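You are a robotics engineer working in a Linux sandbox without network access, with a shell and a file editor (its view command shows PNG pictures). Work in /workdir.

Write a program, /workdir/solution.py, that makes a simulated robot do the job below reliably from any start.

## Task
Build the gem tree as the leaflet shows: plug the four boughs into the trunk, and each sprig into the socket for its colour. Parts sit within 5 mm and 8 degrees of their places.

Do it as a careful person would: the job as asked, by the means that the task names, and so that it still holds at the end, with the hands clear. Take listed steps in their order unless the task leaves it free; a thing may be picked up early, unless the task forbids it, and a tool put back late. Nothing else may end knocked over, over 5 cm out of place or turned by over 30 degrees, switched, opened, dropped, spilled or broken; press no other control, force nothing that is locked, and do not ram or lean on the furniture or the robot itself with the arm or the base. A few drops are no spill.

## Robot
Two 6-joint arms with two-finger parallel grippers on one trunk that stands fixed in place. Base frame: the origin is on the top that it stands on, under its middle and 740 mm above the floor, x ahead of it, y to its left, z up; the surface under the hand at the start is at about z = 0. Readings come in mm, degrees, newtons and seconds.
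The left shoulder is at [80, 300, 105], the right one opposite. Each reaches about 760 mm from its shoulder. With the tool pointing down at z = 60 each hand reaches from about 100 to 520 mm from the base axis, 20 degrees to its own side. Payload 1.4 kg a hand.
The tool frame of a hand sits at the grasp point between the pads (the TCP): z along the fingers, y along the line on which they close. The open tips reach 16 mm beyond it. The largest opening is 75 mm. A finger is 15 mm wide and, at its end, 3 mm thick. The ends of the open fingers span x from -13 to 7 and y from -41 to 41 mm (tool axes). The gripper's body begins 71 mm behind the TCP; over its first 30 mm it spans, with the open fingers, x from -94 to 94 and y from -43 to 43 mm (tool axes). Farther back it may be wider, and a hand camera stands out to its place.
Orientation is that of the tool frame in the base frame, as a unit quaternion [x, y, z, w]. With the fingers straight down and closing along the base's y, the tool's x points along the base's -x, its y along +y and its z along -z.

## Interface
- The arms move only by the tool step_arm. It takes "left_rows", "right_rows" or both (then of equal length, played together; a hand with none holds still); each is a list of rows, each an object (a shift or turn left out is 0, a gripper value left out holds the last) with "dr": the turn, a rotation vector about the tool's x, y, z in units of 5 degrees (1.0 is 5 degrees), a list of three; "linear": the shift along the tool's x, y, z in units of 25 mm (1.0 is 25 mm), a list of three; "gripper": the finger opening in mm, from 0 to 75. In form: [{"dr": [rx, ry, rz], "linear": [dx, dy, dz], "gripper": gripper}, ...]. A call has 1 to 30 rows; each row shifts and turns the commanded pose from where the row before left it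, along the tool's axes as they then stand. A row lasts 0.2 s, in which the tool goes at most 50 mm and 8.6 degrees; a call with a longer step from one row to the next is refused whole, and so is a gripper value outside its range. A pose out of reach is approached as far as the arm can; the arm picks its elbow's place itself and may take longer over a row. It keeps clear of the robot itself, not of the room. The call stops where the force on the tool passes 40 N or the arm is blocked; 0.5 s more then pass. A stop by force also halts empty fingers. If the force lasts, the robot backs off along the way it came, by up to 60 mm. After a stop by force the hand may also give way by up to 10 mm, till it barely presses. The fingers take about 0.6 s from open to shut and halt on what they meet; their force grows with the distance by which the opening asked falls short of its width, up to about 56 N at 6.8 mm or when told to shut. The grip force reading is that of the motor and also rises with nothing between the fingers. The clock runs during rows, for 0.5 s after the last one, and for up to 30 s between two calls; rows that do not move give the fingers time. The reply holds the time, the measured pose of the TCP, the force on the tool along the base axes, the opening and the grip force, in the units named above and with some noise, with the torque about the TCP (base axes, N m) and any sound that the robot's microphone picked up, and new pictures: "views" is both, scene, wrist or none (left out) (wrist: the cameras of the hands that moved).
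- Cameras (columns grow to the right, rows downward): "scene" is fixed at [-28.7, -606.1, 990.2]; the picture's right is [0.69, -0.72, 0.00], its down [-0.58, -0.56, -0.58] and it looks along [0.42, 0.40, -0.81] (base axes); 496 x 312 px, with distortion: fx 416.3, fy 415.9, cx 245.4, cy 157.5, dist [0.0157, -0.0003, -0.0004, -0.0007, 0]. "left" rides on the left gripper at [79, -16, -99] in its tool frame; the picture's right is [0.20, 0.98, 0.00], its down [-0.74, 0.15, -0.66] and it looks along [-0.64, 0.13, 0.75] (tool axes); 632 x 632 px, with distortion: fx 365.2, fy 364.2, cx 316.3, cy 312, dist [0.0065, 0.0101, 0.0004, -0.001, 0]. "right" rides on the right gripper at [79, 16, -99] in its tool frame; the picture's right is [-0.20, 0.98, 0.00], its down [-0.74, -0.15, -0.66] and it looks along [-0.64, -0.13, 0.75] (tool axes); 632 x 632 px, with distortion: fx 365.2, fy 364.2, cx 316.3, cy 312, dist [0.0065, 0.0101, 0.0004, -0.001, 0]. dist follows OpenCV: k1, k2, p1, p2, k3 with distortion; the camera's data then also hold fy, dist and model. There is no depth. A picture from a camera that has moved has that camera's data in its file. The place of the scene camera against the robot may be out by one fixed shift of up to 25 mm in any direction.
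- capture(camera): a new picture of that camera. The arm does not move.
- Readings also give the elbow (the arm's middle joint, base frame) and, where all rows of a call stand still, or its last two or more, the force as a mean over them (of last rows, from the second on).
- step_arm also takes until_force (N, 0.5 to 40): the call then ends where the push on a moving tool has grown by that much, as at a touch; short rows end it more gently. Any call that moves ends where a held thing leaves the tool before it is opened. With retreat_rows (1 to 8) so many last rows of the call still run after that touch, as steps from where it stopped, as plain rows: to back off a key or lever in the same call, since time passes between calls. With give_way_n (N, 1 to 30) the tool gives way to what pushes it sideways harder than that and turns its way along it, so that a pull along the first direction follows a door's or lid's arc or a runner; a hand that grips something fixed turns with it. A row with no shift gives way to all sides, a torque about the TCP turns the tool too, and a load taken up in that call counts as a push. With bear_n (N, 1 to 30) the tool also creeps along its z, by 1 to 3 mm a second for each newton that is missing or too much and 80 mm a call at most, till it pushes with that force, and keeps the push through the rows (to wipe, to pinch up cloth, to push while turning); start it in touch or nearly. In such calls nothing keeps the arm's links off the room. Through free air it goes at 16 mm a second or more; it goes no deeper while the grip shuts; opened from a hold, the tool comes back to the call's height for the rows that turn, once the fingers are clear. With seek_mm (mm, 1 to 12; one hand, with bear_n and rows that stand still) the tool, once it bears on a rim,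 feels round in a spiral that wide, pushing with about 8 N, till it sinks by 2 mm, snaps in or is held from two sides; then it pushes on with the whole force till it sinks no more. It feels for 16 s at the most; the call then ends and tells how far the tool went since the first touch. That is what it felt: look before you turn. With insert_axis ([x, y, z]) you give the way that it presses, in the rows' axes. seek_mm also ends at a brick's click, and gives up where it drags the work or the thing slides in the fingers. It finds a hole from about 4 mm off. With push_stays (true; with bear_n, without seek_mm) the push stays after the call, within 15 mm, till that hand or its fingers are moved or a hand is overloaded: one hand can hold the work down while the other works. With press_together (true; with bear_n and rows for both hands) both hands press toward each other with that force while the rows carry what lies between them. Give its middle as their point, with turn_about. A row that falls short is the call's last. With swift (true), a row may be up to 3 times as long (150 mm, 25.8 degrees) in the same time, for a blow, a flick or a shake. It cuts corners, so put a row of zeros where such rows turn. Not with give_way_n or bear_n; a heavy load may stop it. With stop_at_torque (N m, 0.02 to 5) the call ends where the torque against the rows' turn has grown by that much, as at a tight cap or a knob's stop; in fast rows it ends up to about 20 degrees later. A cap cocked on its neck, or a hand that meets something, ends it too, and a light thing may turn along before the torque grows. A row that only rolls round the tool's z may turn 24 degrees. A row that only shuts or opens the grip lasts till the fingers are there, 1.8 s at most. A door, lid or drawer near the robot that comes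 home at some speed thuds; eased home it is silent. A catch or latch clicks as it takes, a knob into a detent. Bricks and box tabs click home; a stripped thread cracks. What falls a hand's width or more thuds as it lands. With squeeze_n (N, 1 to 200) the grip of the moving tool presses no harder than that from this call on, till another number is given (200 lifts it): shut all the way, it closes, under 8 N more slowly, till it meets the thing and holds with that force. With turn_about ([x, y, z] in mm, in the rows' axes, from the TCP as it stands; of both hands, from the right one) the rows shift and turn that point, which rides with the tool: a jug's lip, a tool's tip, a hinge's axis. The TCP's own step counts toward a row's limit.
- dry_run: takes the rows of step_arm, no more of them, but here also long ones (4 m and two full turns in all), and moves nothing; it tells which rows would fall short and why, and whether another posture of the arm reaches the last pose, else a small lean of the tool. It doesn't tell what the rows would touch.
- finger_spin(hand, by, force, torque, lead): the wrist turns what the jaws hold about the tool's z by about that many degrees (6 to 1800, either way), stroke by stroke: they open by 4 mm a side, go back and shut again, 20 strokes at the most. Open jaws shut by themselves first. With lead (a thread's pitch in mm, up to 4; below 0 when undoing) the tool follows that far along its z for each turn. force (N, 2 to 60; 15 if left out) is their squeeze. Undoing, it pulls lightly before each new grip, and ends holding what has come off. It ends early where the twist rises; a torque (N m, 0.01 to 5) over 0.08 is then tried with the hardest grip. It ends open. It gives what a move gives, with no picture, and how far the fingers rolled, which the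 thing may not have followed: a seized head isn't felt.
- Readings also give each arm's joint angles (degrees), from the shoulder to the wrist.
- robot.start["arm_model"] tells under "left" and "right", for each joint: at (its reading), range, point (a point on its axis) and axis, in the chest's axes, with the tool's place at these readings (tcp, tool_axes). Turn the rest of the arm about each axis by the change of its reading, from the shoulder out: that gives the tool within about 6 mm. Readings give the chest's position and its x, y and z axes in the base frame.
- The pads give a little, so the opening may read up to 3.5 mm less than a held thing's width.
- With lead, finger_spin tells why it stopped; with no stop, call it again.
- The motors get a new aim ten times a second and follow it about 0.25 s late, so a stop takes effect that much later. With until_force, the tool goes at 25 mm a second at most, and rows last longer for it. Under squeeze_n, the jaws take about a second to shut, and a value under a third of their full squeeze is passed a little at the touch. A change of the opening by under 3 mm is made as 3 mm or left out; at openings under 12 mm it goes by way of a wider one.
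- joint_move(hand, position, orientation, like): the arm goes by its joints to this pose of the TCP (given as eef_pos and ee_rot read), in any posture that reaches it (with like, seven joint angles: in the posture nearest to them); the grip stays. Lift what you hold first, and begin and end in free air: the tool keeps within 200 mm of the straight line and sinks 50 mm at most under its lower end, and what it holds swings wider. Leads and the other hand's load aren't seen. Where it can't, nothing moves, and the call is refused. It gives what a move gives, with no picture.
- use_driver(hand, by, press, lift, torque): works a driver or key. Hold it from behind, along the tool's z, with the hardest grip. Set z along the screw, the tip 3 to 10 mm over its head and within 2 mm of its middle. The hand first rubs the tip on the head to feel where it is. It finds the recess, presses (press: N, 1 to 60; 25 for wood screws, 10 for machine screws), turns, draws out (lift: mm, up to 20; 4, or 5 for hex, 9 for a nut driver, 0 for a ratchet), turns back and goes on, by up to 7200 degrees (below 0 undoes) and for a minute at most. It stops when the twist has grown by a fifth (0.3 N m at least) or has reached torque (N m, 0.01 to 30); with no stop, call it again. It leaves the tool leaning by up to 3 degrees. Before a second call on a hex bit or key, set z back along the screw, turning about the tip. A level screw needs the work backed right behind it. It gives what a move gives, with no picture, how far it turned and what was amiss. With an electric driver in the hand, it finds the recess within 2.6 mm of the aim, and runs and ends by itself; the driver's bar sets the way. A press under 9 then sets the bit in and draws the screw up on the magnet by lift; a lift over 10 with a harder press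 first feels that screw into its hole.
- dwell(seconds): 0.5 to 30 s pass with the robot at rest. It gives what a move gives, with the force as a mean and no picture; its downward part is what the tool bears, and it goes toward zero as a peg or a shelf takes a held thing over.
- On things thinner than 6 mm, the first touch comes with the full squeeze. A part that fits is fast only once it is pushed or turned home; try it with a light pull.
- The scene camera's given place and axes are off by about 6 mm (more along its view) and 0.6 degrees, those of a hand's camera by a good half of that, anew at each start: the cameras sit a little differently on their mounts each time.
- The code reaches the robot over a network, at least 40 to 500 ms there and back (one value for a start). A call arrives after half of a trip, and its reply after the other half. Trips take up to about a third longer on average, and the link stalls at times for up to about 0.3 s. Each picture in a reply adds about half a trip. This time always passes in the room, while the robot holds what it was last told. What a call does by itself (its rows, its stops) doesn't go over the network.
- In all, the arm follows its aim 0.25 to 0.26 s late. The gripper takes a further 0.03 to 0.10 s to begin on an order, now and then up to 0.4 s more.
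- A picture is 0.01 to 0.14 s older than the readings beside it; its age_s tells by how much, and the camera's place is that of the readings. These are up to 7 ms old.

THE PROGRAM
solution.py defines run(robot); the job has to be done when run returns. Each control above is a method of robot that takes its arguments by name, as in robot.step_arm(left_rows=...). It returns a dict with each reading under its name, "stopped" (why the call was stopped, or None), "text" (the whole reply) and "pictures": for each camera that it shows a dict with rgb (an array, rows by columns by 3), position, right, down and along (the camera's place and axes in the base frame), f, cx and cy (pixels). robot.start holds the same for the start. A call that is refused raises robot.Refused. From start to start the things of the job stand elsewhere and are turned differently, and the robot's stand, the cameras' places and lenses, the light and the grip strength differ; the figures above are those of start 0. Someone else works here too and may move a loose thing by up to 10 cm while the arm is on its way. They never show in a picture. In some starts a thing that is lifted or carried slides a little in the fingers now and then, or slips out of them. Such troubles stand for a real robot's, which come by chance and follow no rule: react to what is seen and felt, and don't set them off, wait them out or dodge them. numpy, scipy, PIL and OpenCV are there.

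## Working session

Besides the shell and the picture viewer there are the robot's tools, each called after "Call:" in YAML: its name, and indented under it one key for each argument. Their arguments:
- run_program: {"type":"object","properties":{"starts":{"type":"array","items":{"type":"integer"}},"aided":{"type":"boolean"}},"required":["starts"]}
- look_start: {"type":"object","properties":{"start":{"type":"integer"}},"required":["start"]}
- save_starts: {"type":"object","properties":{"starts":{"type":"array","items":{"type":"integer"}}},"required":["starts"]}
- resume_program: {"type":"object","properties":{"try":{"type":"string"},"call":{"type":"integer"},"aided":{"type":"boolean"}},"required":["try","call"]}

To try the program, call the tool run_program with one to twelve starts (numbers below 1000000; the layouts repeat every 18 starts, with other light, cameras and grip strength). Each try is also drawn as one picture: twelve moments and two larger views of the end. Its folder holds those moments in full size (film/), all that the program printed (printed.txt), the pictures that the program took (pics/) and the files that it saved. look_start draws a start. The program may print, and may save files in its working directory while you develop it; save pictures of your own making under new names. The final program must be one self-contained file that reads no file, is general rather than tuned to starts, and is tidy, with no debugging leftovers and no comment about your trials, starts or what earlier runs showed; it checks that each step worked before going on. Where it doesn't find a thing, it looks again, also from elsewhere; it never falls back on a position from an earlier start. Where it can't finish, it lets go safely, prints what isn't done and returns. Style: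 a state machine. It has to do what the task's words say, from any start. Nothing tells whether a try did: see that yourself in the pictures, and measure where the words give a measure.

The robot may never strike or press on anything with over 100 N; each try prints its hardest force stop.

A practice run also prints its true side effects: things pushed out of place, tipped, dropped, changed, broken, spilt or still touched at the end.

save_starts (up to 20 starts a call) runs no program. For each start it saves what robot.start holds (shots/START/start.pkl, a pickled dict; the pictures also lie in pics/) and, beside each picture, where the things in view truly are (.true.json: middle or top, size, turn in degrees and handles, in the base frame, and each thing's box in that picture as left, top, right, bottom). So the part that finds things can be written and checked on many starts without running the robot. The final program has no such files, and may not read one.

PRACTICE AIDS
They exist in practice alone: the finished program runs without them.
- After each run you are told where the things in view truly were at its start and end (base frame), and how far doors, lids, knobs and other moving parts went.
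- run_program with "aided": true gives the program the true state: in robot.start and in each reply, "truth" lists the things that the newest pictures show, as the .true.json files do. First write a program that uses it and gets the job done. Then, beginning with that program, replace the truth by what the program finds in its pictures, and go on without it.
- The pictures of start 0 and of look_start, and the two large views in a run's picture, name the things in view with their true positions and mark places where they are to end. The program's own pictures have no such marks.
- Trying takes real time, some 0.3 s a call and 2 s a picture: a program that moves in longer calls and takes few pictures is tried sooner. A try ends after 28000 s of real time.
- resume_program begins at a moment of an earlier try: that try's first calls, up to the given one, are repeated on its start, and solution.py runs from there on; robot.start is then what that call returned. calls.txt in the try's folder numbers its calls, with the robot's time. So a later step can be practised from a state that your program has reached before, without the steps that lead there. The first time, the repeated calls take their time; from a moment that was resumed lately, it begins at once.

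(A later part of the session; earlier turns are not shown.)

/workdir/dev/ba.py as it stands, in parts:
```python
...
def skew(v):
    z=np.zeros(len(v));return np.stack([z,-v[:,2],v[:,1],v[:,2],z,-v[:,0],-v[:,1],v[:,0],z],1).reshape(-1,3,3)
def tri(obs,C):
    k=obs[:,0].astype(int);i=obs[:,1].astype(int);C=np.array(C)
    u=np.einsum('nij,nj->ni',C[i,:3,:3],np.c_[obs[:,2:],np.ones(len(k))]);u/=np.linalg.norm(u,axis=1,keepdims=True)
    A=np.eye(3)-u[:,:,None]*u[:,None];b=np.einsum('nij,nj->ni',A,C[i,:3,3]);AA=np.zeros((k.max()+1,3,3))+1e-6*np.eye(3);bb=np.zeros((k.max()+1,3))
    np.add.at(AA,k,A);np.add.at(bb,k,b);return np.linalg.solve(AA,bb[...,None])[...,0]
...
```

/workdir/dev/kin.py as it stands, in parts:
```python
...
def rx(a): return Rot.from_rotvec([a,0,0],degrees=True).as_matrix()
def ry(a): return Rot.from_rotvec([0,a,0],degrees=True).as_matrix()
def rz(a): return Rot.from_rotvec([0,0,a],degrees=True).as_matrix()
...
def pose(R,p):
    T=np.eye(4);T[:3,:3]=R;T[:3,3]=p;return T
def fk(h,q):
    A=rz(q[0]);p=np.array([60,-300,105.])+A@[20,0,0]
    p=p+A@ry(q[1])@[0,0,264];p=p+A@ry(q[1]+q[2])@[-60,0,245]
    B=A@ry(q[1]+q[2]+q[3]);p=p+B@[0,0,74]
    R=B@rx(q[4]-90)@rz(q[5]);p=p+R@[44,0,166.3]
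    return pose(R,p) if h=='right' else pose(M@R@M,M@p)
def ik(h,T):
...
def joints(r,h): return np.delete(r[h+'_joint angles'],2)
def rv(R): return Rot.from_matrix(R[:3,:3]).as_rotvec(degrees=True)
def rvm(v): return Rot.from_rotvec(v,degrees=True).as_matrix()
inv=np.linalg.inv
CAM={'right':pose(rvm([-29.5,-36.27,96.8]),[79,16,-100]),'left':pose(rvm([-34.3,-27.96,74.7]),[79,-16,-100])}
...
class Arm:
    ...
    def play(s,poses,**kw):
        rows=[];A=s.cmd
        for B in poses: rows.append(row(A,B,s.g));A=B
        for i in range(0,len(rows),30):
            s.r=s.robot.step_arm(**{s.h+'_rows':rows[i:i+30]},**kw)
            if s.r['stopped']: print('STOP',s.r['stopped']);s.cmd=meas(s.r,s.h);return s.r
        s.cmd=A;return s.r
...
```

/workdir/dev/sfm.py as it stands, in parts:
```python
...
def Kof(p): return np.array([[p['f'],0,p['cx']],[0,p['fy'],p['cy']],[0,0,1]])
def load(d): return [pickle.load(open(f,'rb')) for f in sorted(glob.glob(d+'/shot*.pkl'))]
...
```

```bash
cd /workdir/dev; cat > ba2.py <<'E'
from ba import *
import scipy.sparse as sp_
from scipy.linalg import block_diag
def grav(q):
    def pts(q):
        A=rz(q[0]);p0=A@[20,0,0];p1=p0+A@ry(q[1])@[0,0,264];p2=p1+A@ry(q[1]+q[2])@[-60,0,245];B=A@ry(q[1]+q[2]+q[3]);p3=p2+B@[0,0,74];R=B@rx(q[4]-90)@rz(q[5])
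        return np.array([(p0+p1)/2,(p1+p2)/2,p3+B@[-40,0,0],p3+R@[0,0,15],p3+R@[0,0,70]])
    m=np.array([1.2,1.0,.46,.35,.6]);V=lambda q:(pts(q)[:,2]*m).sum()*9.81e-3
    return np.array([-(V(q+.5*np.eye(6)[j])-V(q-.5*np.eye(6)[j]))/np.radians(1) for j in range(6)])
def solve(S,obs,sp=.3,sr=.06,th=None):
    n=len(S);Q=[joints(s,s['hand']) for s in S];G=[grav(q) for q in Q]
    dq=[np.tanh((Q[a]-joints(S[a-1],S[a]['hand']))/.5) for a in range(n)]
    def model(th,a):
        h=S[a]['hand'];x=th[24*(h=='left'):]
        return fk(h,Q[a]+x[:6]+x[6:12]*G[a]+x[12:18]*dq[a])@CAM[h]@pose(rvm(x[21:24]),x[18:21])
    sig=np.tile(np.r_[[2]*6,.1,.1,.1,.5,.5,.5,[.15]*6,[3]*3,[.7]*3],2)
    th=np.zeros(48) if th is None else th
    C=np.array([model(th,a) for a in range(n)]);k=obs[:,0].astype(int);i=obs[:,1].astype(int);X=tri(obs,C);m=len(X)
    vec=lambda D:np.r_[D[:3,3],np.radians(rv(D))]
    for it,c in enumerate([20]*4+[8]*4+[3]*4+[1.2]*5+[.7]*8):
        if it in(4,8): X=tri(obs,C)
        R=C[i,:3,:3];P=np.einsum('nji,nj->ni',R,X[k]-C[i,:3,3]);z=np.maximum(P[:,2],20)
        r=(P[:,:2]/z[:,None]-obs[:,2:])*365;e=np.linalg.norm(r,axis=1);w=1/(1+(e/c)**2)*(P[:,2]>40)*(P[:,2]<2000)/(c*.8)**2
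        Jp=np.zeros((len(k),2,3));Jp[:,0,0]=Jp[:,1,1]=365/z;Jp[:,:,2]=-365*P[:,:2]/z[:,None]**2
        JX=Jp@R.transpose(0,2,1);JC=np.concatenate([-Jp,Jp@skew(P)],2)
        V=np.zeros((m,3,3))+1e-4*np.eye(3);np.add.at(V,k,w[:,None,None]*JX.transpose(0,2,1)@JX);gx=np.zeros((m,3));np.add.at(gx,k,w[:,None]*np.einsum('nij,ni->nj',JX,r))
        U=np.zeros((n,6,6));np.add.at(U,i,w[:,None,None]*JC.transpose(0,2,1)@JC);gc=np.zeros((n,6));np.add.at(gc,i,w[:,None]*np.einsum('nij,ni->nj',JC,r))
        Wb=w[:,None,None]*JC.transpose(0,2,1)@JX
        W=sp_.coo_matrix((Wb.ravel(),(np.broadcast_to((i[:,None]*6+np.arange(6))[:,:,None],Wb.shape).ravel(),np.broadcast_to((k[:,None]*3+np.arange(3))[:,None],Wb.shape).ravel())),shape=(6*n,3*m)).tocsr()
        Vi=sp_.bsr_matrix((np.linalg.inv(V),np.arange(m),np.arange(m+1))).tocsr()
        H=block_diag(block_diag(*U)-(W@Vi@W.T).toarray(),np.diag(1/sig**2));g=np.r_[gc.ravel()-W@(Vi@gx.ravel()),th/sig**2]
        pw=np.diag(np.r_[[1/sp**2]*3,[1/np.radians(sr)**2]*3]);res=[]
        for a in range(n):
            M0=model(th,a);rr=vec(inv(M0)@C[a]);res.append(rr);J=np.zeros((6,6*n+48));J[:,6*a:6*a+6]=np.eye(6);o=24*(S[a]['hand']=='left')
            for j in range(o,o+24): J[:,6*n+j]=-vec(inv(M0)@model(th+1e-3*np.eye(48)[j],a))/1e-3
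            H+=J.T@pw@J;g+=J.T@pw@rr
        d=-np.linalg.solve(H,g);dc=d[:6*n];th=th+d[6*n:];dx=-Vi@(gx.ravel()+W.T@dc);X=X+dx.reshape(-1,3)
        for a,dd in enumerate(dc.reshape(-1,6)): C[a]=C[a]@pose(Rot.from_rotvec(dd[3:]).as_matrix(),dd[:3])
    print('median',np.median(e),'inl',(e<1.5).mean(),'pose res',np.std(res,0)*[1,1,1,57,57,57]);print(th.reshape(8,6))
    return C,X,e,th
if __name__=='__main__':
    d=sys.argv[1];obs,C0=pickle.load(open(d+'/tracks.pkl','rb'));S=load(d);C,X,e,th=solve(S,obs)
    pickle.dump((C,X,e,th),open(d+'/ba2.pkl','wb'))
    good=np.bincount(obs[e<.8,0].astype(int),minlength=len(X))>=4;P=X[good]
    L=P[(P[:,0]>470)&(P[:,0]<750)&(P[:,1]>-20)&(P[:,1]<380)&(P[:,2]>10)]
    w=np.ones(len(L))
    for _ in range(20):
        c=np.average(L,0,w);nrm=np.linalg.svd((L-c)*w[:,None],full_matrices=False)[2][2];r=(L-c)@nrm;w=1/(1+r**2)
    print('leaflet',c,nrm,np.median(abs(r)),L[abs(r)<1].min(0),L[abs(r)<1].max(0))
    im=np.full((900,1400,3),255,np.uint8)
    for p in P:
        cv2.circle(im,(int(700-p[1]),int(880-p[0])),1,(int(np.clip(255-p[2],0,255)),0,int(np.clip(p[2]*1.2,0,255))),-1)
    cv2.imwrite('../v/a.png',im)
E
time python3 ba2.py ../runs/005_start12
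```

```text
median 0.2898404020518338 inl 0.8771219135802469 pose res [0.2  0.22 0.25 0.05 0.05 0.04]
[[-0.51  0.26  0.63  2.45 -0.84 -0.58]
 [-0.    0.06 -0.05  0.43  1.01 -0.  ]
 [-0.16 -0.05 -0.01 -0.02 -0.04 -0.03]
 [-2.89  1.03  1.08 -0.07 -0.1   0.28]
 [ 0.25  0.19  0.08  2.07 -0.14  2.45]
 [-0.    0.05  0.05  0.25  0.99 -0.  ]
 [-0.15 -0.04 -0.03 -0.04 -0.04 -0.02]
 [-2.06 -1.53 -2.18  0.08 -0.39 -0.38]]
leaflet [585.29 168.27 119.91] [-0.85 -0.06  0.52] 0.37705471308825134 [514.19  10.03  10.1 ] [660.54 377.07 248.72]
real	0m7.907s
user	0m15.299s
sys	0m0.144s
```

```bash
cd /workdir/dev; cat > vw.py <<'E'
from sfm import *
def proj(p,C,X):
    P=(np.atleast_2d(X)-C[:3,3])@C[:3,:3]
    return cv2.projectPoints(P.astype(float),np.zeros(3),np.zeros(3),Kof(p),np.array(p['dist']))[0][:,0]
def plane(p,C,O,U,V,w,h,res):
    """picture resampled on the plane O+uU+vV (u right, v up), mm"""
    u,v=np.meshgrid(np.arange(w[0],w[1],1/res),np.arange(h[1],h[0],-1/res))
    X=np.array(O)+u[...,None]*U+v[...,None]*V
    m=proj(p,C,X.reshape(-1,3)).reshape(*u.shape,2).astype(np.float32)
    return cv2.remap(p['rgb'][:,:,::-1],m,None,cv2.INTER_CUBIC)
def facing(p,C,O,w,h,res,lines=(),grid=10,label='',top=False):
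    """view on the upright plane through O that faces the camera (or level plane); lines are 3d polylines"""
    O=np.array(O,float);d=O-C[:3,3];U=np.cross(d,[0,0,1.]);U/=np.linalg.norm(U);V=np.array([0,0,1.])
    if top is True: V=np.cross(U,d);V/=np.linalg.norm(V)
    elif top is not False: U,V=top
    im=np.ascontiguousarray(plane(p,C,O,U,V,w,h,res));N=np.cross(U,V)
    if grid:
        for a in range(-300,300,grid):
            x=int((a-w[0])*res);y=int((h[1]-a)*res)
            cv2.line(im,(x,0),(x,8),(255,255,0),1);cv2.line(im,(0,y),(8,y),(255,255,0),1)
            cv2.putText(im,str(a),(x-8,20),0,.33,(255,255,0),1);cv2.putText(im,str(a),(10,y+3),0,.33,(255,255,0),1)
    for L in lines:
        L=np.atleast_2d(L);r=L-C[:3,3];Y=C[:3,3]+r*((d@N)/(r@N))[:,None]-O
        q=np.c_[(Y@U-w[0])*res,(h[1]-Y@V)*res]
        if len(q)==1: cv2.circle(im,tuple(int(round(v)) for v in q[0]),1,(255,255,0),-1)
        else: cv2.polylines(im,[np.round(q*16).astype(np.int32)],False,(255,255,0),1,cv2.LINE_AA,4)
    cv2.putText(im,label,(25,im.shape[0]-6),0,.5,(0,255,255),1)
    return im
def sheet(ims,cols,name='a'):
    H=max(i.shape[0] for i in ims);W=max(i.shape[1] for i in ims)
    ims=[cv2.copyMakeBorder(i,0,H-i.shape[0],0,W-i.shape[1],0) for i in ims]
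    while len(ims)%cols: ims.append(ims[0]*0)
    cv2.imwrite(f'/workdir/v/{name}.png',np.vstack([np.hstack(ims[i:i+cols]) for i in range(0,len(ims),cols)]))
def dirs(S,C,O):
    out=[]
    for a,s in enumerate(S):
        d=np.array(O)-C[a][:3,3];u=proj(s['pic'],C[a],O)[0]
        if d@C[a][:3,2]>0 and 30<u[0]<600 and (20<u[1]<260 or(230<u[0]<420 and u[1]<450 and u[1]>20)):
            out.append((a,int(np.linalg.norm(d)),int(np.degrees(np.arctan2(d[1],d[0]))),int(np.degrees(np.arctan2(-d[2],np.hypot(*d[:2]))))))
    return out
E
cat > t.py <<'E'
from vw import *
d='../runs/005_start12';S=load(d);C=pickle.load(open(d+'/ba2.pkl','rb'))[0]
print(sorted([x for x in dirs(S,C,[401,10,110]) if x[1]<270],key=lambda x:x[2]))
print(sorted([x for x in dirs(S,C,[247,-283,45]) if x[1]<220],key=lambda x:x[2]))
print(sorted([x for x in dirs(S,C,[328,-289,45]) if x[1]<220],key=lambda x:x[2]))
print(sorted([x for x in dirs(S,C,[410,-290,45]) if x[1]<220],key=lambda x:x[2]))
print(sorted([x for x in dirs(S,C,[492,-296,45]) if x[1]<220],key=lambda x:x[2]))
print(sorted([x for x in dirs(S,C,[230,256,45]) if x[1]<220],key=lambda x:x[2]))
E
python3 t.py
```

```text
[(59, 229, -93, 19), (53, 216, -84, 21), (58, 257, -75, 10), (56, 249, -73, 38), (52, 210, -59, 38), (51, 238, -41, 34), (81, 253, -39, 52), (61, 249, -34, 21), (60, 256, -26, 32), (41, 257, -19, 40), (63, 252, -13, 30), (79, 239, -12, 40), (66, 214, -10, 25), (67, 241, -10, 49), (40, 262, -3, 15), (39, 250, 3, 28), (82, 252, 4, 60), (78, 234, 5, 37), (65, 238, 6, 18), (38, 243, 8, 30), (76, 237, 12, 6), (37, 245, 17, 43), (36, 239, 18, 41), (77, 266, 18, 29), (35, 226, 19, 40), (83, 262, 21, 64), (47, 259, 33, 21), (16, 237, 44, 18), (17, 264, 47, 17), (15, 263, 51, 31), (18, 267, 53, 8), (14, 259, 61, 28), (13, 245, 65, 26), (46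, 267, 66, 41), (12, 261, 70, 27), (11, 226, 73, 26), (9, 240, 76, 23), (10, 231, 77, 21), (8, 242, 89, 45), (49, 246, 93, 23), (48, 250, 97, 27)]
[(27, 196, -137, 70), (44, 192, -130, 63), (34, 185, -92, 70), (43, 157, -77, 48), (42, 174, -66, 46), (29, 203, -45, 62), (28, 189, -36, 63), (30, 204, -29, 58), (32, 200, -16, 64), (33, 198, -16, 60), (31, 205, -10, 63), (1, 158, 58, 58), (3, 174, 78, 58)]
[(25, 190, -131, 73), (26, 178, -85, 75), (44, 188, -70, 66), (27, 194, -57, 71), (43, 190, -45, 38), (42, 214, -42, 36), (34, 203, -40, 59), (0, 205, 17, 56), (1, 194, 27, 44), (3, 197, 39, 49), (2, 167, 54, 57), (4, 174, 89, 55), (5, 191, 106, 71), (6, 195, 130, 66)]
[(45, 194, -144, 69), (25, 193, -41, 71), (44, 215, -33, 53), (26, 198, -28, 60), (24, 199, 0, 67), (22, 168, 12, 78), (19, 140, 13, 47), (20, 162, 14, 69), (2, 207, 28, 42), (21, 163, 28, 75), (5, 200, 41, 64), (23, 161, 41, 69), (4, 192, 49, 48), (6, 191, 61, 69), (7, 193, 110, 66)]
[(45, 189, -59, 73), (22, 200, 0, 55), (20, 205, 3, 47), (19, 203, 5, 30), (21, 197, 6, 53), (23, 197, 14, 49), (7, 197, 49, 64)]
[(54, 192, -112, 45), (57, 210, -64, 55), (75, 216, 36, 34), (73, 208, 54, 42), (72, 199, 61, 52), (74, 187, 66, 45), (69, 178, 83, 68), (70, 204, 108, 48), (71, 196, 111, 47)]
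```

```bash
cd /workdir/dev; cat > t.py <<'E'
from vw import *
d='../runs/005_start12';S=load(d);C=pickle.load(open(d+'/ba2.pkl','rb'))[0]
sheet([facing(S[a]['pic'],C[a],[401,10,0],(-42,42),(40,215),4.5,label=str(a)) for a in (59,66,76,11,8)],5)
E
python3 t.py
```

```text
(no output)
```

View /workdir/v/a.png

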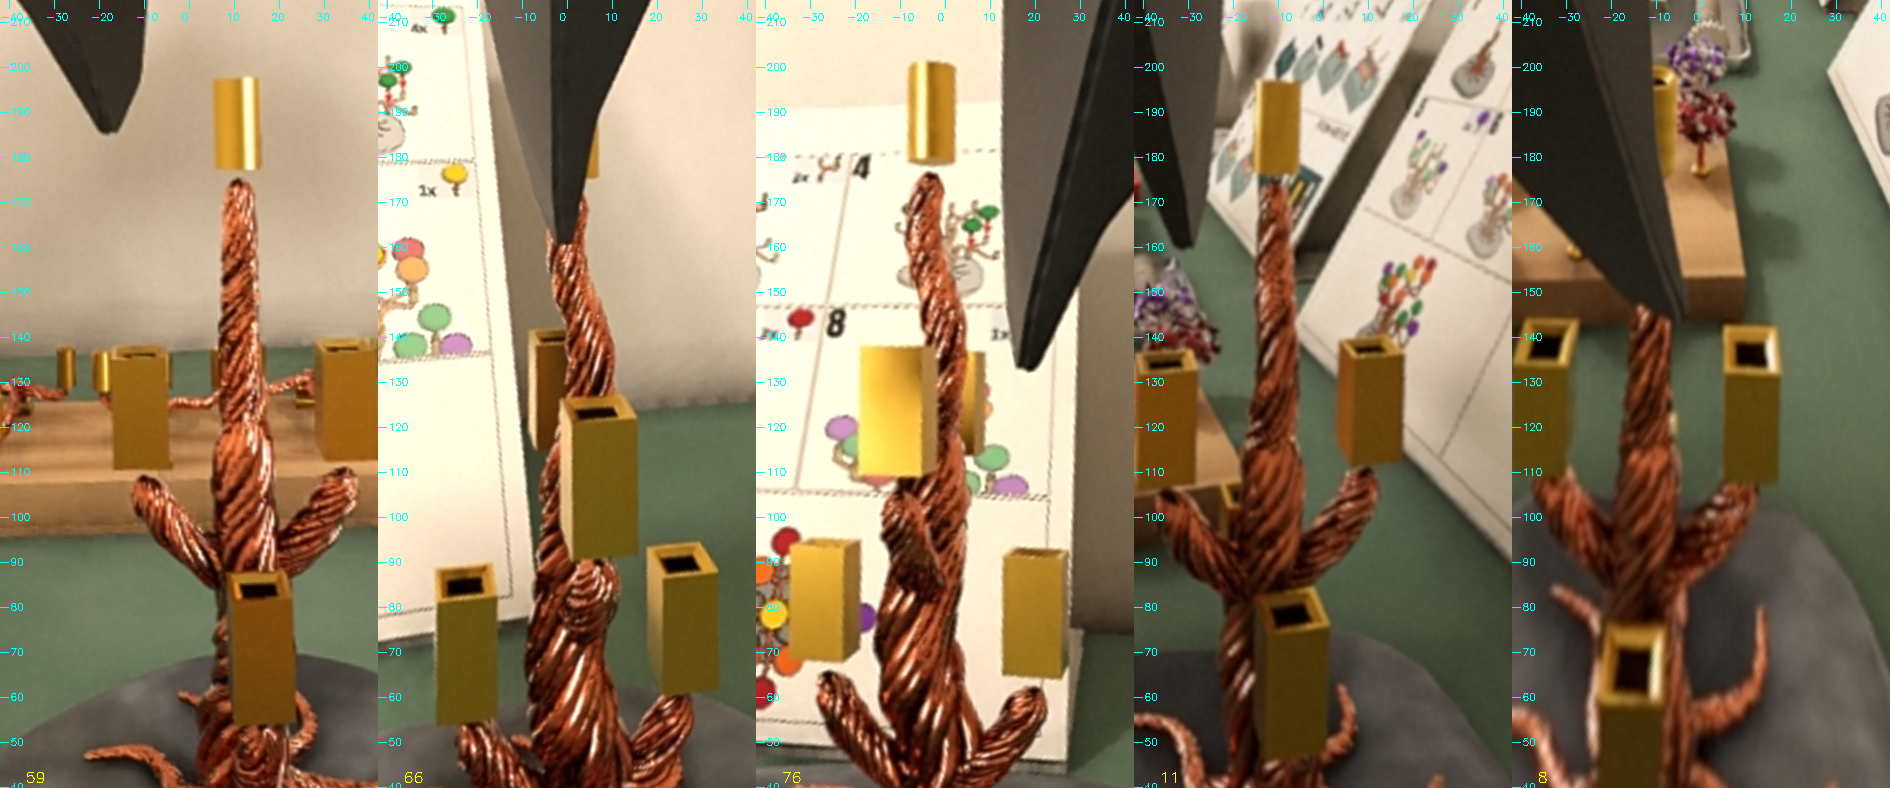

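```bash
cd /workdir/dev; cat > t.py <<'E'
from vw import *
d='../runs/005_start12';S=load(d);C=pickle.load(open(d+'/ba2.pkl','rb'))[0]
top=(np.array([0,-1.,0]),np.array([1.,0,0]))
ims=[facing(S[a]['pic'],C[a],[410,-290,0],(-70,70),(0,110),4.4,label=str(a)) for a in (19,)]
ims+=[facing(S[a]['pic'],C[a],[410,-290,45],(-70,70),(-55,55),4.4,label=str(a),top=top) for a in (22,)]
ims+=[facing(S[a]['pic'],C[a],[328,-289,45],(-70,70),(-55,55),4.4,label=str(a),top=top) for a in (26,)]
ims+=[facing(S[a]['pic'],C[a],[492,-296,0],(-70,70),(0,110),4.4,label=str(a)) for a in (19,)]
ims+=[facing(S[a]['pic'],C[a],[234,196,0],(-35,35),(15,70),8.8,label=str(a)) for a in (75,)]
ims+=[facing(S[a]['pic'],C[a],[348,323,0],(-35,35),(15,70),8.8,label=str(a)) for a in (54,)]
sheet(ims,3)
E
python3 t.py
```

```text
(no output)
```

View /workdir/v/a.png

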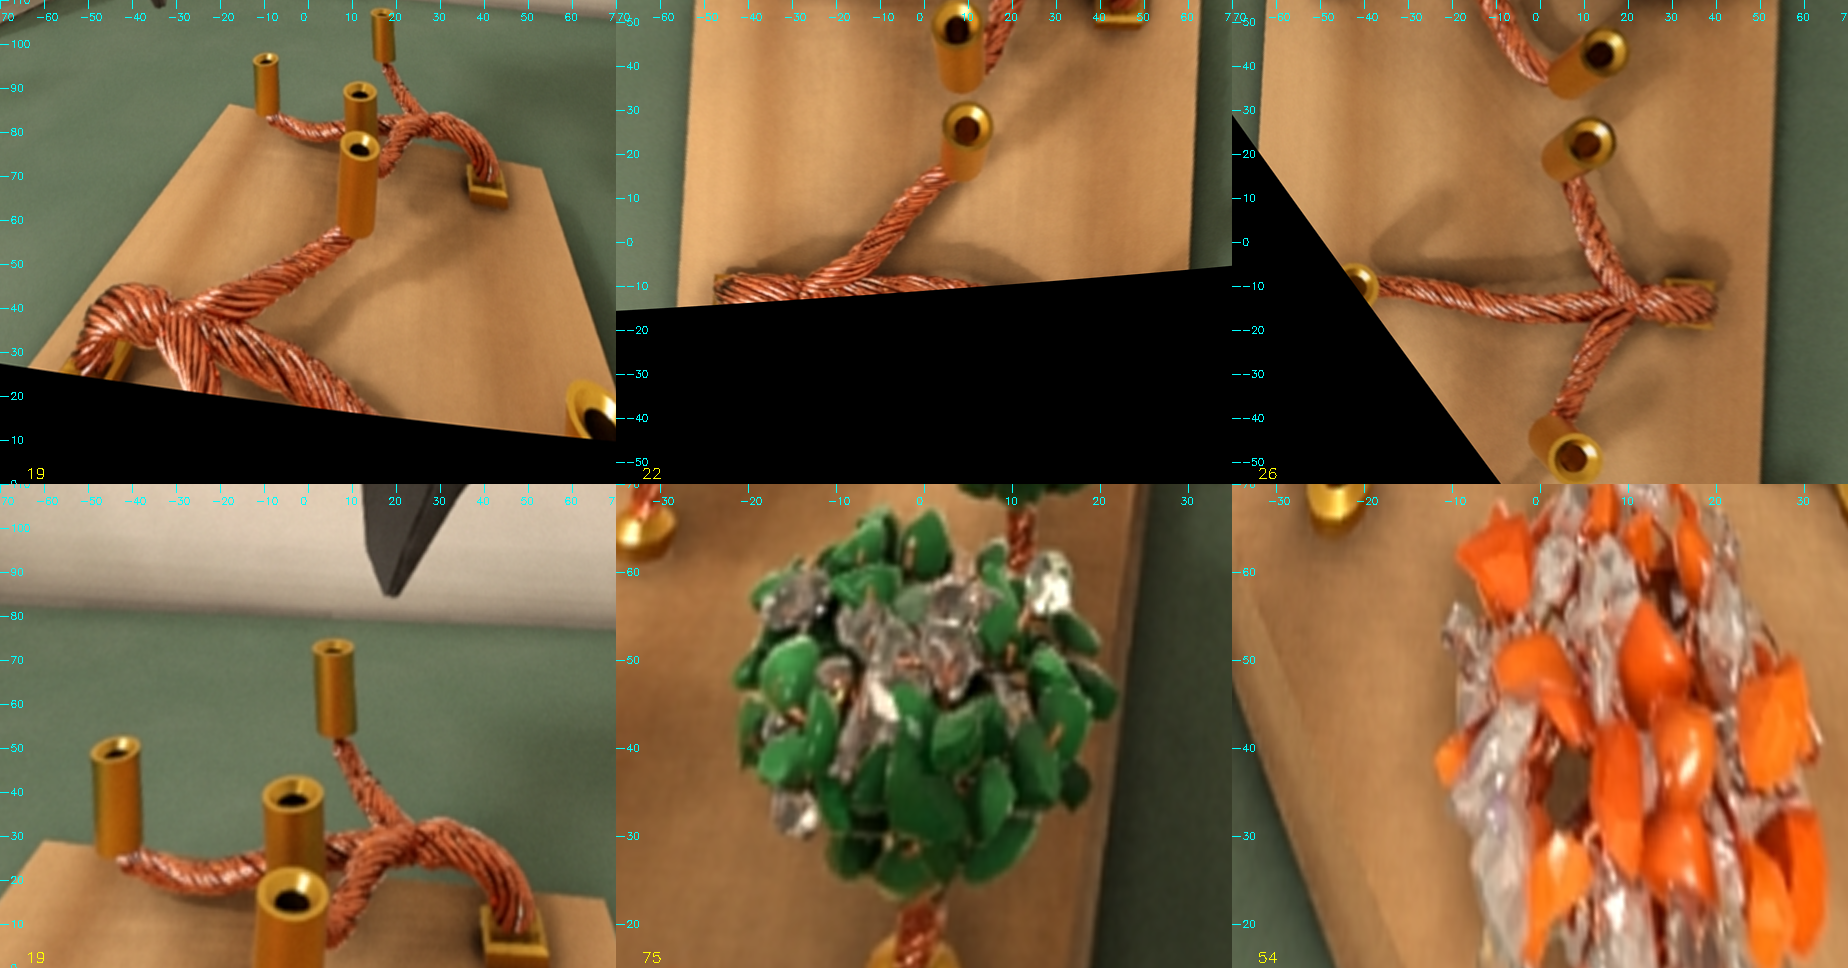

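```bash
cd /workdir/dev; cat > t.py <<'E'
from vw import *
from ba2 import grav
d='../runs/005_start12';S=load(d);C=pickle.load(open(d+'/ba2.pkl','rb'))[0]
for h in ('right','left'):
    I=[a for a,s in enumerate(S) if s['hand']==h][1:]
    Q=np.array([joints(S[a],h) for a in I]);dq=np.array([joints(S[a],h)-joints(S[a-1],h) for a in I]);G=np.array([grav(q) for q in Q])
    def res(x): return np.array([ik(h,pose(rvm(x[3:6]),x[:3])@S[a]['cmd'])-Q[k]-x[6:12]*np.tanh(dq[k]/2)-x[12:18]*G[k]-x[18:24] for k,a in enumerate(I)]).ravel()
    o=least_squares(lambda x:np.r_[res(x),x[:3]*.03,x[3:]*.1],np.zeros(24),loss='soft_l1',f_scale=.2)
    print(h,o.x.reshape(4,6),res(o.x).reshape(-1,6).std(0),G.mean(0),G.std(0))
# dark holes -> triangulation by voting
I=[a for a in range(46)];rays=[]
for a in I:
    p=S[a]['pic'];g=cv2.cvtColor(p['rgb'],cv2.COLOR_RGB2GRAY).astype(np.float32)
    lg=np.log(g+15);r=cv2.GaussianBlur(lg,(0,0),9)-cv2.GaussianBlur(lg,(0,0),3)
    m=(r==cv2.dilate(r,np.ones((15,15))))&(r>.4);y,x=np.where(m)
    for u in zip(x,y):
        v=C[a][:3,:3]@np.r_[cv2.undistortPoints(np.array([[u]],float),Kof(p),np.array(p['dist']))[0,0],1];rays.append((C[a][:3,3],v/np.linalg.norm(v)))
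O=np.array([r[0] for r in rays]);D=np.array([r[1] for r in rays])
from scipy import ndimage as ni
acc=np.zeros((400,200,50))
for z in range(50):
    P=O+D*((z+40-O[:,2])/D[:,2])[:,None];i=np.round(P[:,:2]-[170,-390]).astype(int);k=(i>=0).all(1)&(i<[400,200]).all(1);np.add.at(acc,(i[k,0],i[k,1],z),1)
acc=ni.gaussian_filter(acc,1);pk=np.argwhere((acc==ni.maximum_filter(acc,15))&(acc>.35))
for p in pk:
    X=p+[170.,-390,40]
    for _ in range(3):
        e=np.linalg.norm(np.cross(X-O,D),axis=1);k=e<1.6;A=np.eye(3)-D[k,:,None]*D[k,None];X=np.linalg.solve(A.sum(0),np.einsum('nij,nj->i',A,O[k]))
    print(X,k.sum(),e[k].mean().round(2))
E
python3 t.py
```

```text
right [[-1.01 -0.63  6.36  0.28  0.81 -0.19]
 [ 0.3   0.69  0.66  0.49  0.46  0.33]
 [ 0.   -0.01 -0.33  0.36 -0.2  -0.  ]
 [-0.35  0.19  1.76 -0.26  0.04 -0.13]] [0.17 0.23 0.32 0.26 0.17 0.22] [0.   6.15 5.24 0.58 0.02 0.  ] [0.   2.14 0.29 0.3  0.14 0.  ]
left [[-0.95  0.89  4.09 -0.09  0.53  0.26]
 [ 0.32  0.66  0.55  0.49  0.45  0.28]
 [ 0.   -0.    0.06 -0.11  0.1  -0.  ]
 [-0.27  0.14 -0.3   0.16  0.22  0.03]] [0.22 0.36 0.44 0.34 0.18 0.24] [ 0.    5.18  5.26  0.64 -0.03  0.  ] [0.   2.02 0.29 0.28 0.18 0.  ]
[ 201.49 -287.37   68.15] 10 0.38
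[ 233.13 -240.46   32.23] 6 0.55
[ 230.77 -334.2    54.92] 10 0.3
[ 265.29 -290.68   66.79] 15 0.45
[ 284.75 -288.76   69.05] 15 0.44
[ 317.51 -246.05   56.13] 16 0.45
[ 346.53 -291.77   67.7 ] 14 0.41
[ 365.19 -295.8    64.4 ] 14 0.29
[ 394.07 -248.36   36.82] 4 0.58
[ 394.7  -342.54   51.23] 14 0.66
[ 429.12 -299.19   62.82] 15 0.35
[ 448.28 -297.17   65.34] 13 0.34
[ 480.76 -254.63   52.59] 10 0.31
[ 510.57 -300.39   63.42] 6 0.24
```

```bash
cd /workdir/dev; cat > t.py <<'E'
from vw import *
d='../runs/005_start12';S=load(d)
P=[S[11]['pic']['rgb'],S[19]['pic']['rgb'],S[75]['pic']['rgb']]+[pickle.load(open(f'../shots/{i}/start.pkl','rb'))['pictures'][h]['rgb'] for i,h in((13,'right'),(8,'right'),(8,'left'))]
A=[];B=[];Cc=[]
for p in P:
    p=p[:420,140:455];l=np.log(p.astype(np.float32)+6)
    A.append(p[:,:,::-1])
    B.append(cv2.applyColorMap(np.clip((l[...,1]-l[...,2]+.2)*150,0,255).astype(np.uint8),cv2.COLORMAP_TURBO))
    Cc.append(cv2.applyColorMap(np.clip((l[...,0]-l[...,1]+.5)*150,0,255).astype(np.uint8),cv2.COLORMAP_TURBO))
sheet(A+B+Cc,6)
for i in range(18):
    s=pickle.load(open(f'../shots/{i}/start.pkl','rb'))['pictures']
    print(i,*[(np.median(s[h]['rgb'][540:620,220:420].reshape(-1,3),0),) for h in('left','right')])
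E
python3 t.py
```

```text
0 (array([64., 70., 73.]),) (array([83., 78., 75.]),)
1 (array([76., 74., 73.]),) (array([80., 71., 67.]),)
2 (array([96., 85., 74.]),) (array([89., 82., 72.]),)
3 (array([95., 87., 86.]),) (array([84., 79., 77.]),)
4 (array([100.,  90.,  82.]),) (array([80., 74., 67.]),)
5 (array([61., 53., 45.]),) (array([62., 54., 46.]),)
6 (array([28., 27., 27.]),) (array([63., 56., 55.]),)
7 (array([80., 73., 68.]),) (array([75., 67., 60.]),)
8 (array([ 99., 100., 104.]),) (array([80., 76., 74.]),)
9 (array([67., 65., 65.]),) (array([67., 62., 57.]),)
10 (array([34., 32., 30.]),) (array([60., 58., 57.]),)
11 (array([39., 38., 37.]),) (array([57., 52., 48.]),)
12 (array([89., 81., 72.]),) (array([71., 64., 56.]),)
13 (array([83., 79., 75.]),) (array([82., 76., 71.]),)
14 (array([79., 78., 79.]),) (array([64., 60., 59.]),)
15 (array([64., 61., 56.]),) (array([67., 59., 51.]),)
16 (array([89., 79., 72.]),) (array([83., 72., 63.]),)
17 (array([70., 64., 56.]),) (array([77., 70., 62.]),)
```

View /workdir/v/a.png

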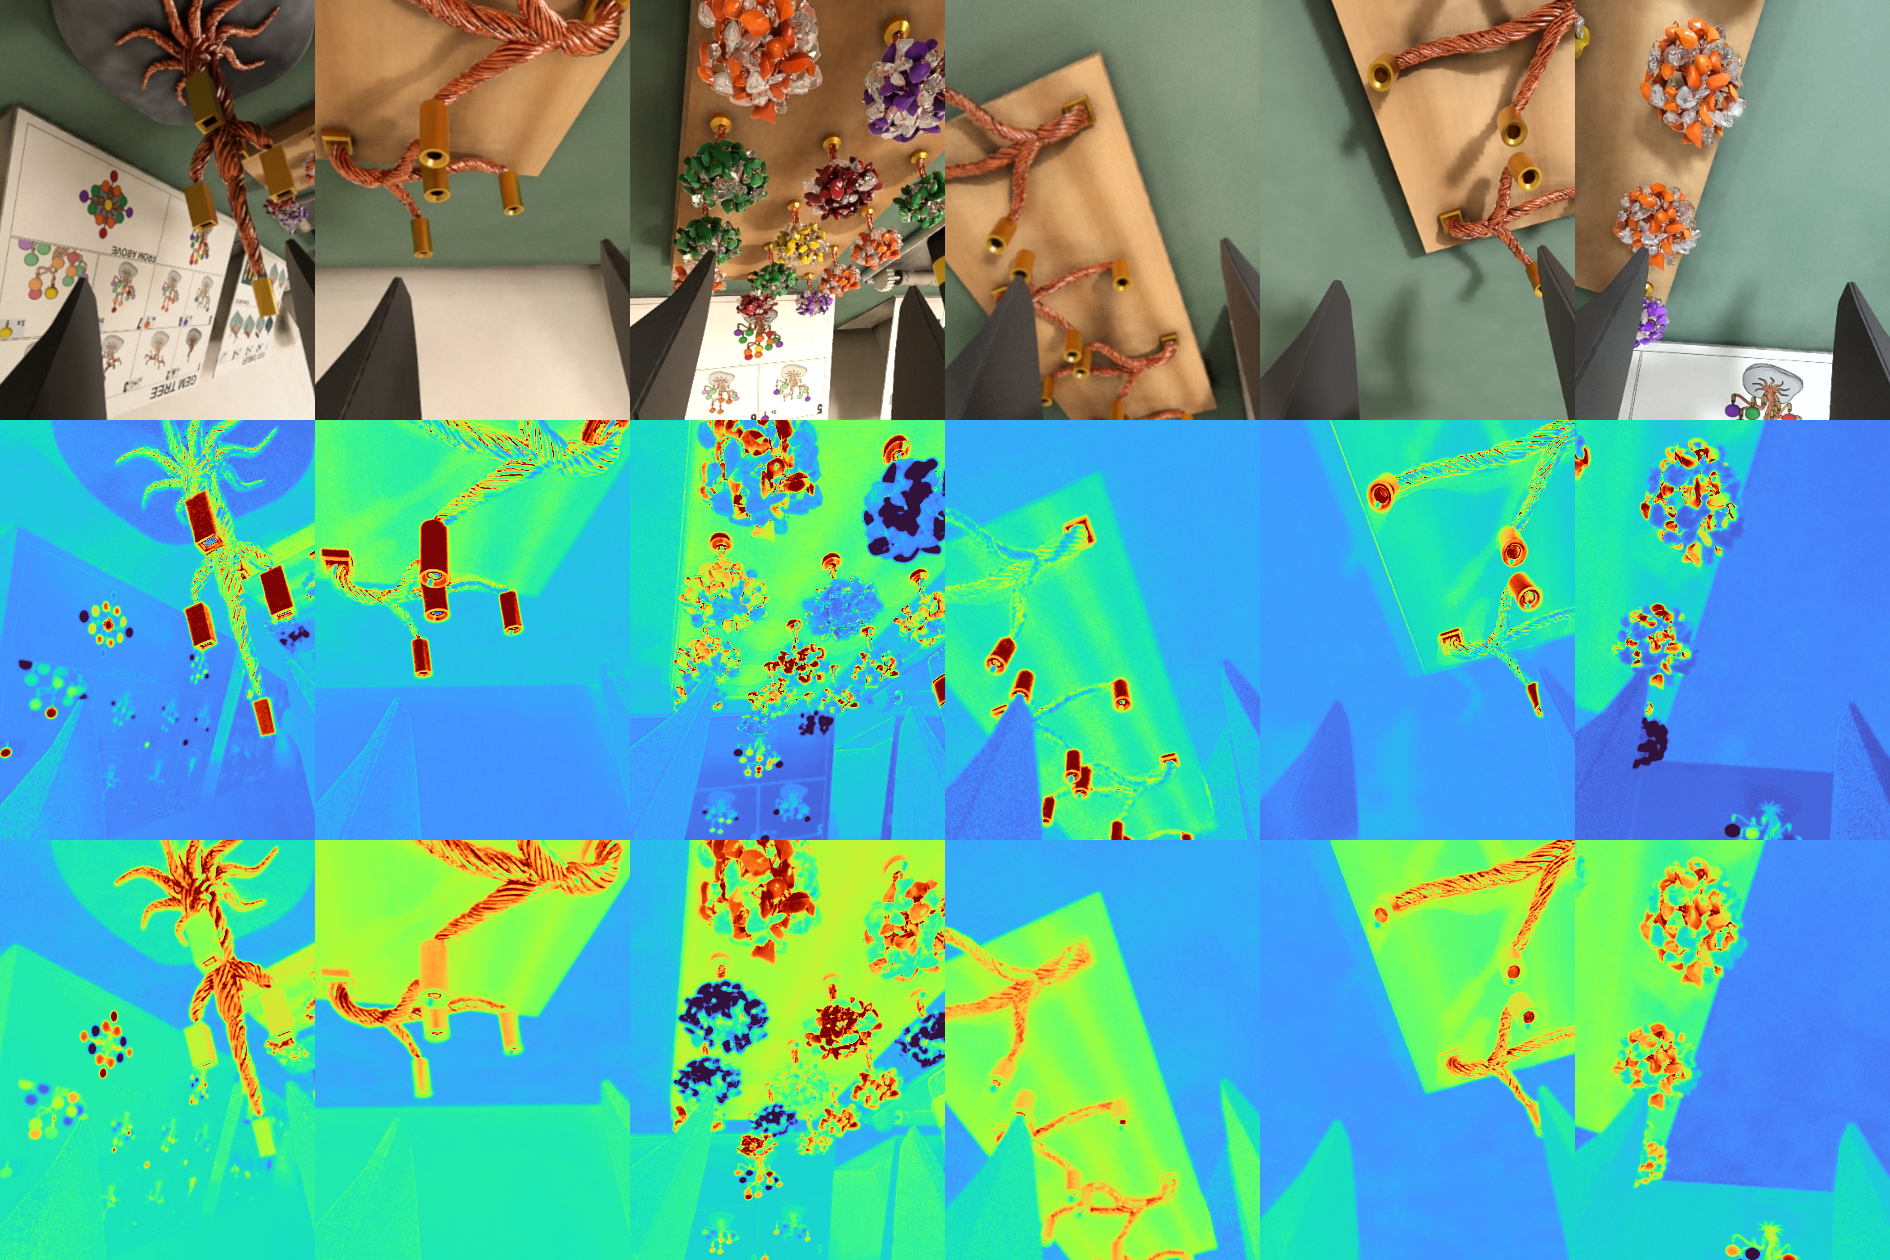

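```bash
cd /workdir; cat >> dev/kin.py <<'E'
BAND=np.array([.3,.67,.6,.49,.45,.3])
def grav(q):
    def pts(q):
        A=rz(q[0]);p0=A@[20,0,0];p1=p0+A@ry(q[1])@[0,0,264];p2=p1+A@ry(q[1]+q[2])@[-60,0,245];B=A@ry(q[1]+q[2]+q[3]);p3=p2+B@[0,0,74];R=B@rx(q[4]-90)@rz(q[5])
        return np.array([(p0+p1)/2,(p1+p2)/2,p3+B@[-40,0,0],p3+R@[0,0,15],p3+R@[0,0,70]])
    m=np.array([1.2,1.0,.46,.35,.6]);V=lambda q:(pts(q)[:,2]*m).sum()*9.81e-3
    return np.array([-(V(q+.5*np.eye(6)[j])-V(q-.5*np.eye(6)[j]))/np.radians(1) for j in range(6)])
class CArm(Arm):
    def __init__(s,robot,h,th):
        Arm.__init__(s,robot,h);s.th=th[24*(h=='left'):];s.cmd=fk(h,np.delete(robot.start['arm_model'][h]['at'],2))
    def off(s,q): return s.th[:6]+s.th[6:12]*grav(q)
    def now(s): q=joints(s.r,s.h);return fk(s.h,q+s.off(q))
    def raw(s,T): q=ik(s.h,T);return q-s.off(q)
    def go(s,T,lin=False,settle=0,**kw):
        q=s.raw(T);(s.movel if lin else s.movej)(fk(s.h,q),**kw)
        for k in range(settle):
            e=q-joints(s.r,s.h);D=inv(T)@s.now();print('   settle',D[:3,3],rv(D),e)
            if np.linalg.norm(D[:3,3])<.7:break
            s.play([fk(s.h,ik(s.h,s.cmd)+e)])
    def say(s,tag=''):
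        r=s.r;h=s.h;print(tag,h[0],round(r['t'],1),s.now()[:3,3],'cmd-meas',s.cmd[:3,3]-r[h+'_eef_pos'],'F',np.array(r.get(h+'_mean force',r[h+'_force'])),'open',r[h+'_opening'],r[h+'_finger_force'],r['stopped'] or '',[l for l in r['text'].split('\n') if not l.startswith(('left','right','chest','t:'))])
def up(T,d):
    T=T.copy();T[:3,3]+=[0,0,d] if np.isscalar(d) else d;return T
E
cat > dev/t.py <<'E'
from vw import *
d='../runs/005_start12';S=load(d);C=pickle.load(open(d+'/ba2.pkl','rb'))[0]
def brass(p):
    l=np.log(p['rgb'].astype(np.float32)+6);return cv2.GaussianBlur(l[...,1]-l[...,2],(0,0),1)
from scipy.ndimage import map_coordinates as mc
for X0,I in (([234,196,24],range(50,84)),([352,263,24],range(50,84)),([348,323,24],range(50,84)),([400,-243,22],range(46)),([236,-235,22],range(46)),([314,-326,22],range(46))):
    g=np.stack(np.meshgrid(*[np.arange(-14,14.1,1)]*3,indexing='ij'),-1).reshape(-1,3)+X0;acc=0
    for a in I:
        if np.linalg.norm(C[a][:3,3]-X0)<260 and (X0-C[a][:3,3])@C[a][:3,2]>100:
            u=proj(S[a]['pic'],C[a],g);acc=acc+np.clip(mc(brass(S[a]['pic']),u.T[::-1],order=1)-.9,0,.4)
    k=acc>.7*acc.max();print(X0,g[k].mean(0),g[k].min(0),g[k].max(0))
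E
cd dev; python3 t.py
```

```text
[234, 196, 24] [222.16 192.77  22.46] [220. 189.  14.] [227. 199.  28.]
[352, 263, 24] [340.92 259.19  19.48] [338. 256.  14.] [345. 265.  27.]
[348, 323, 24] [340.86 315.52  29.62] [334. 309.  10.] [361. 331.  38.]
[400, -243, 22] [ 396.56 -245.31   23.93] [ 394. -248.   14.] [ 401. -239.   31.]
[236, -235, 22] [ 233.48 -232.39   24.33] [ 229. -238.   11.] [ 238. -229.   36.]
[314, -326, 22] [ 311.16 -330.89   22.67] [ 306. -336.   10.] [ 318. -325.   34.]
```

```bash
cd /workdir/dev; cat > t.py <<'E'
from vw import *
S=load('../runs/004_start12')
ims=[]
for a in (20,23):
    im=S[a]['pic']['rgb'][220:600,:,::-1];im=(np.clip(im/130.,0,1)**.7*255).astype(np.uint8)
    im=cv2.resize(im,None,fx=2.4,fy=2.4,interpolation=cv2.INTER_CUBIC)
    for x in range(0,632,50):
        for y in range(250,600,50):
            p=(int((x+.5)*2.4),int((y-220+.5)*2.4));cv2.drawMarker(im,p,(0,0,255),0,6)
            if y==250:cv2.putText(im,str(x),p,0,.4,(0,0,255))
            if x==0:cv2.putText(im,str(y),p,0,.4,(0,0,255))
    ims.append(im);print(S[a]['right_opening'])
sheet(ims,1)
E
python3 t.py
```

```text
75.2
30.0
```

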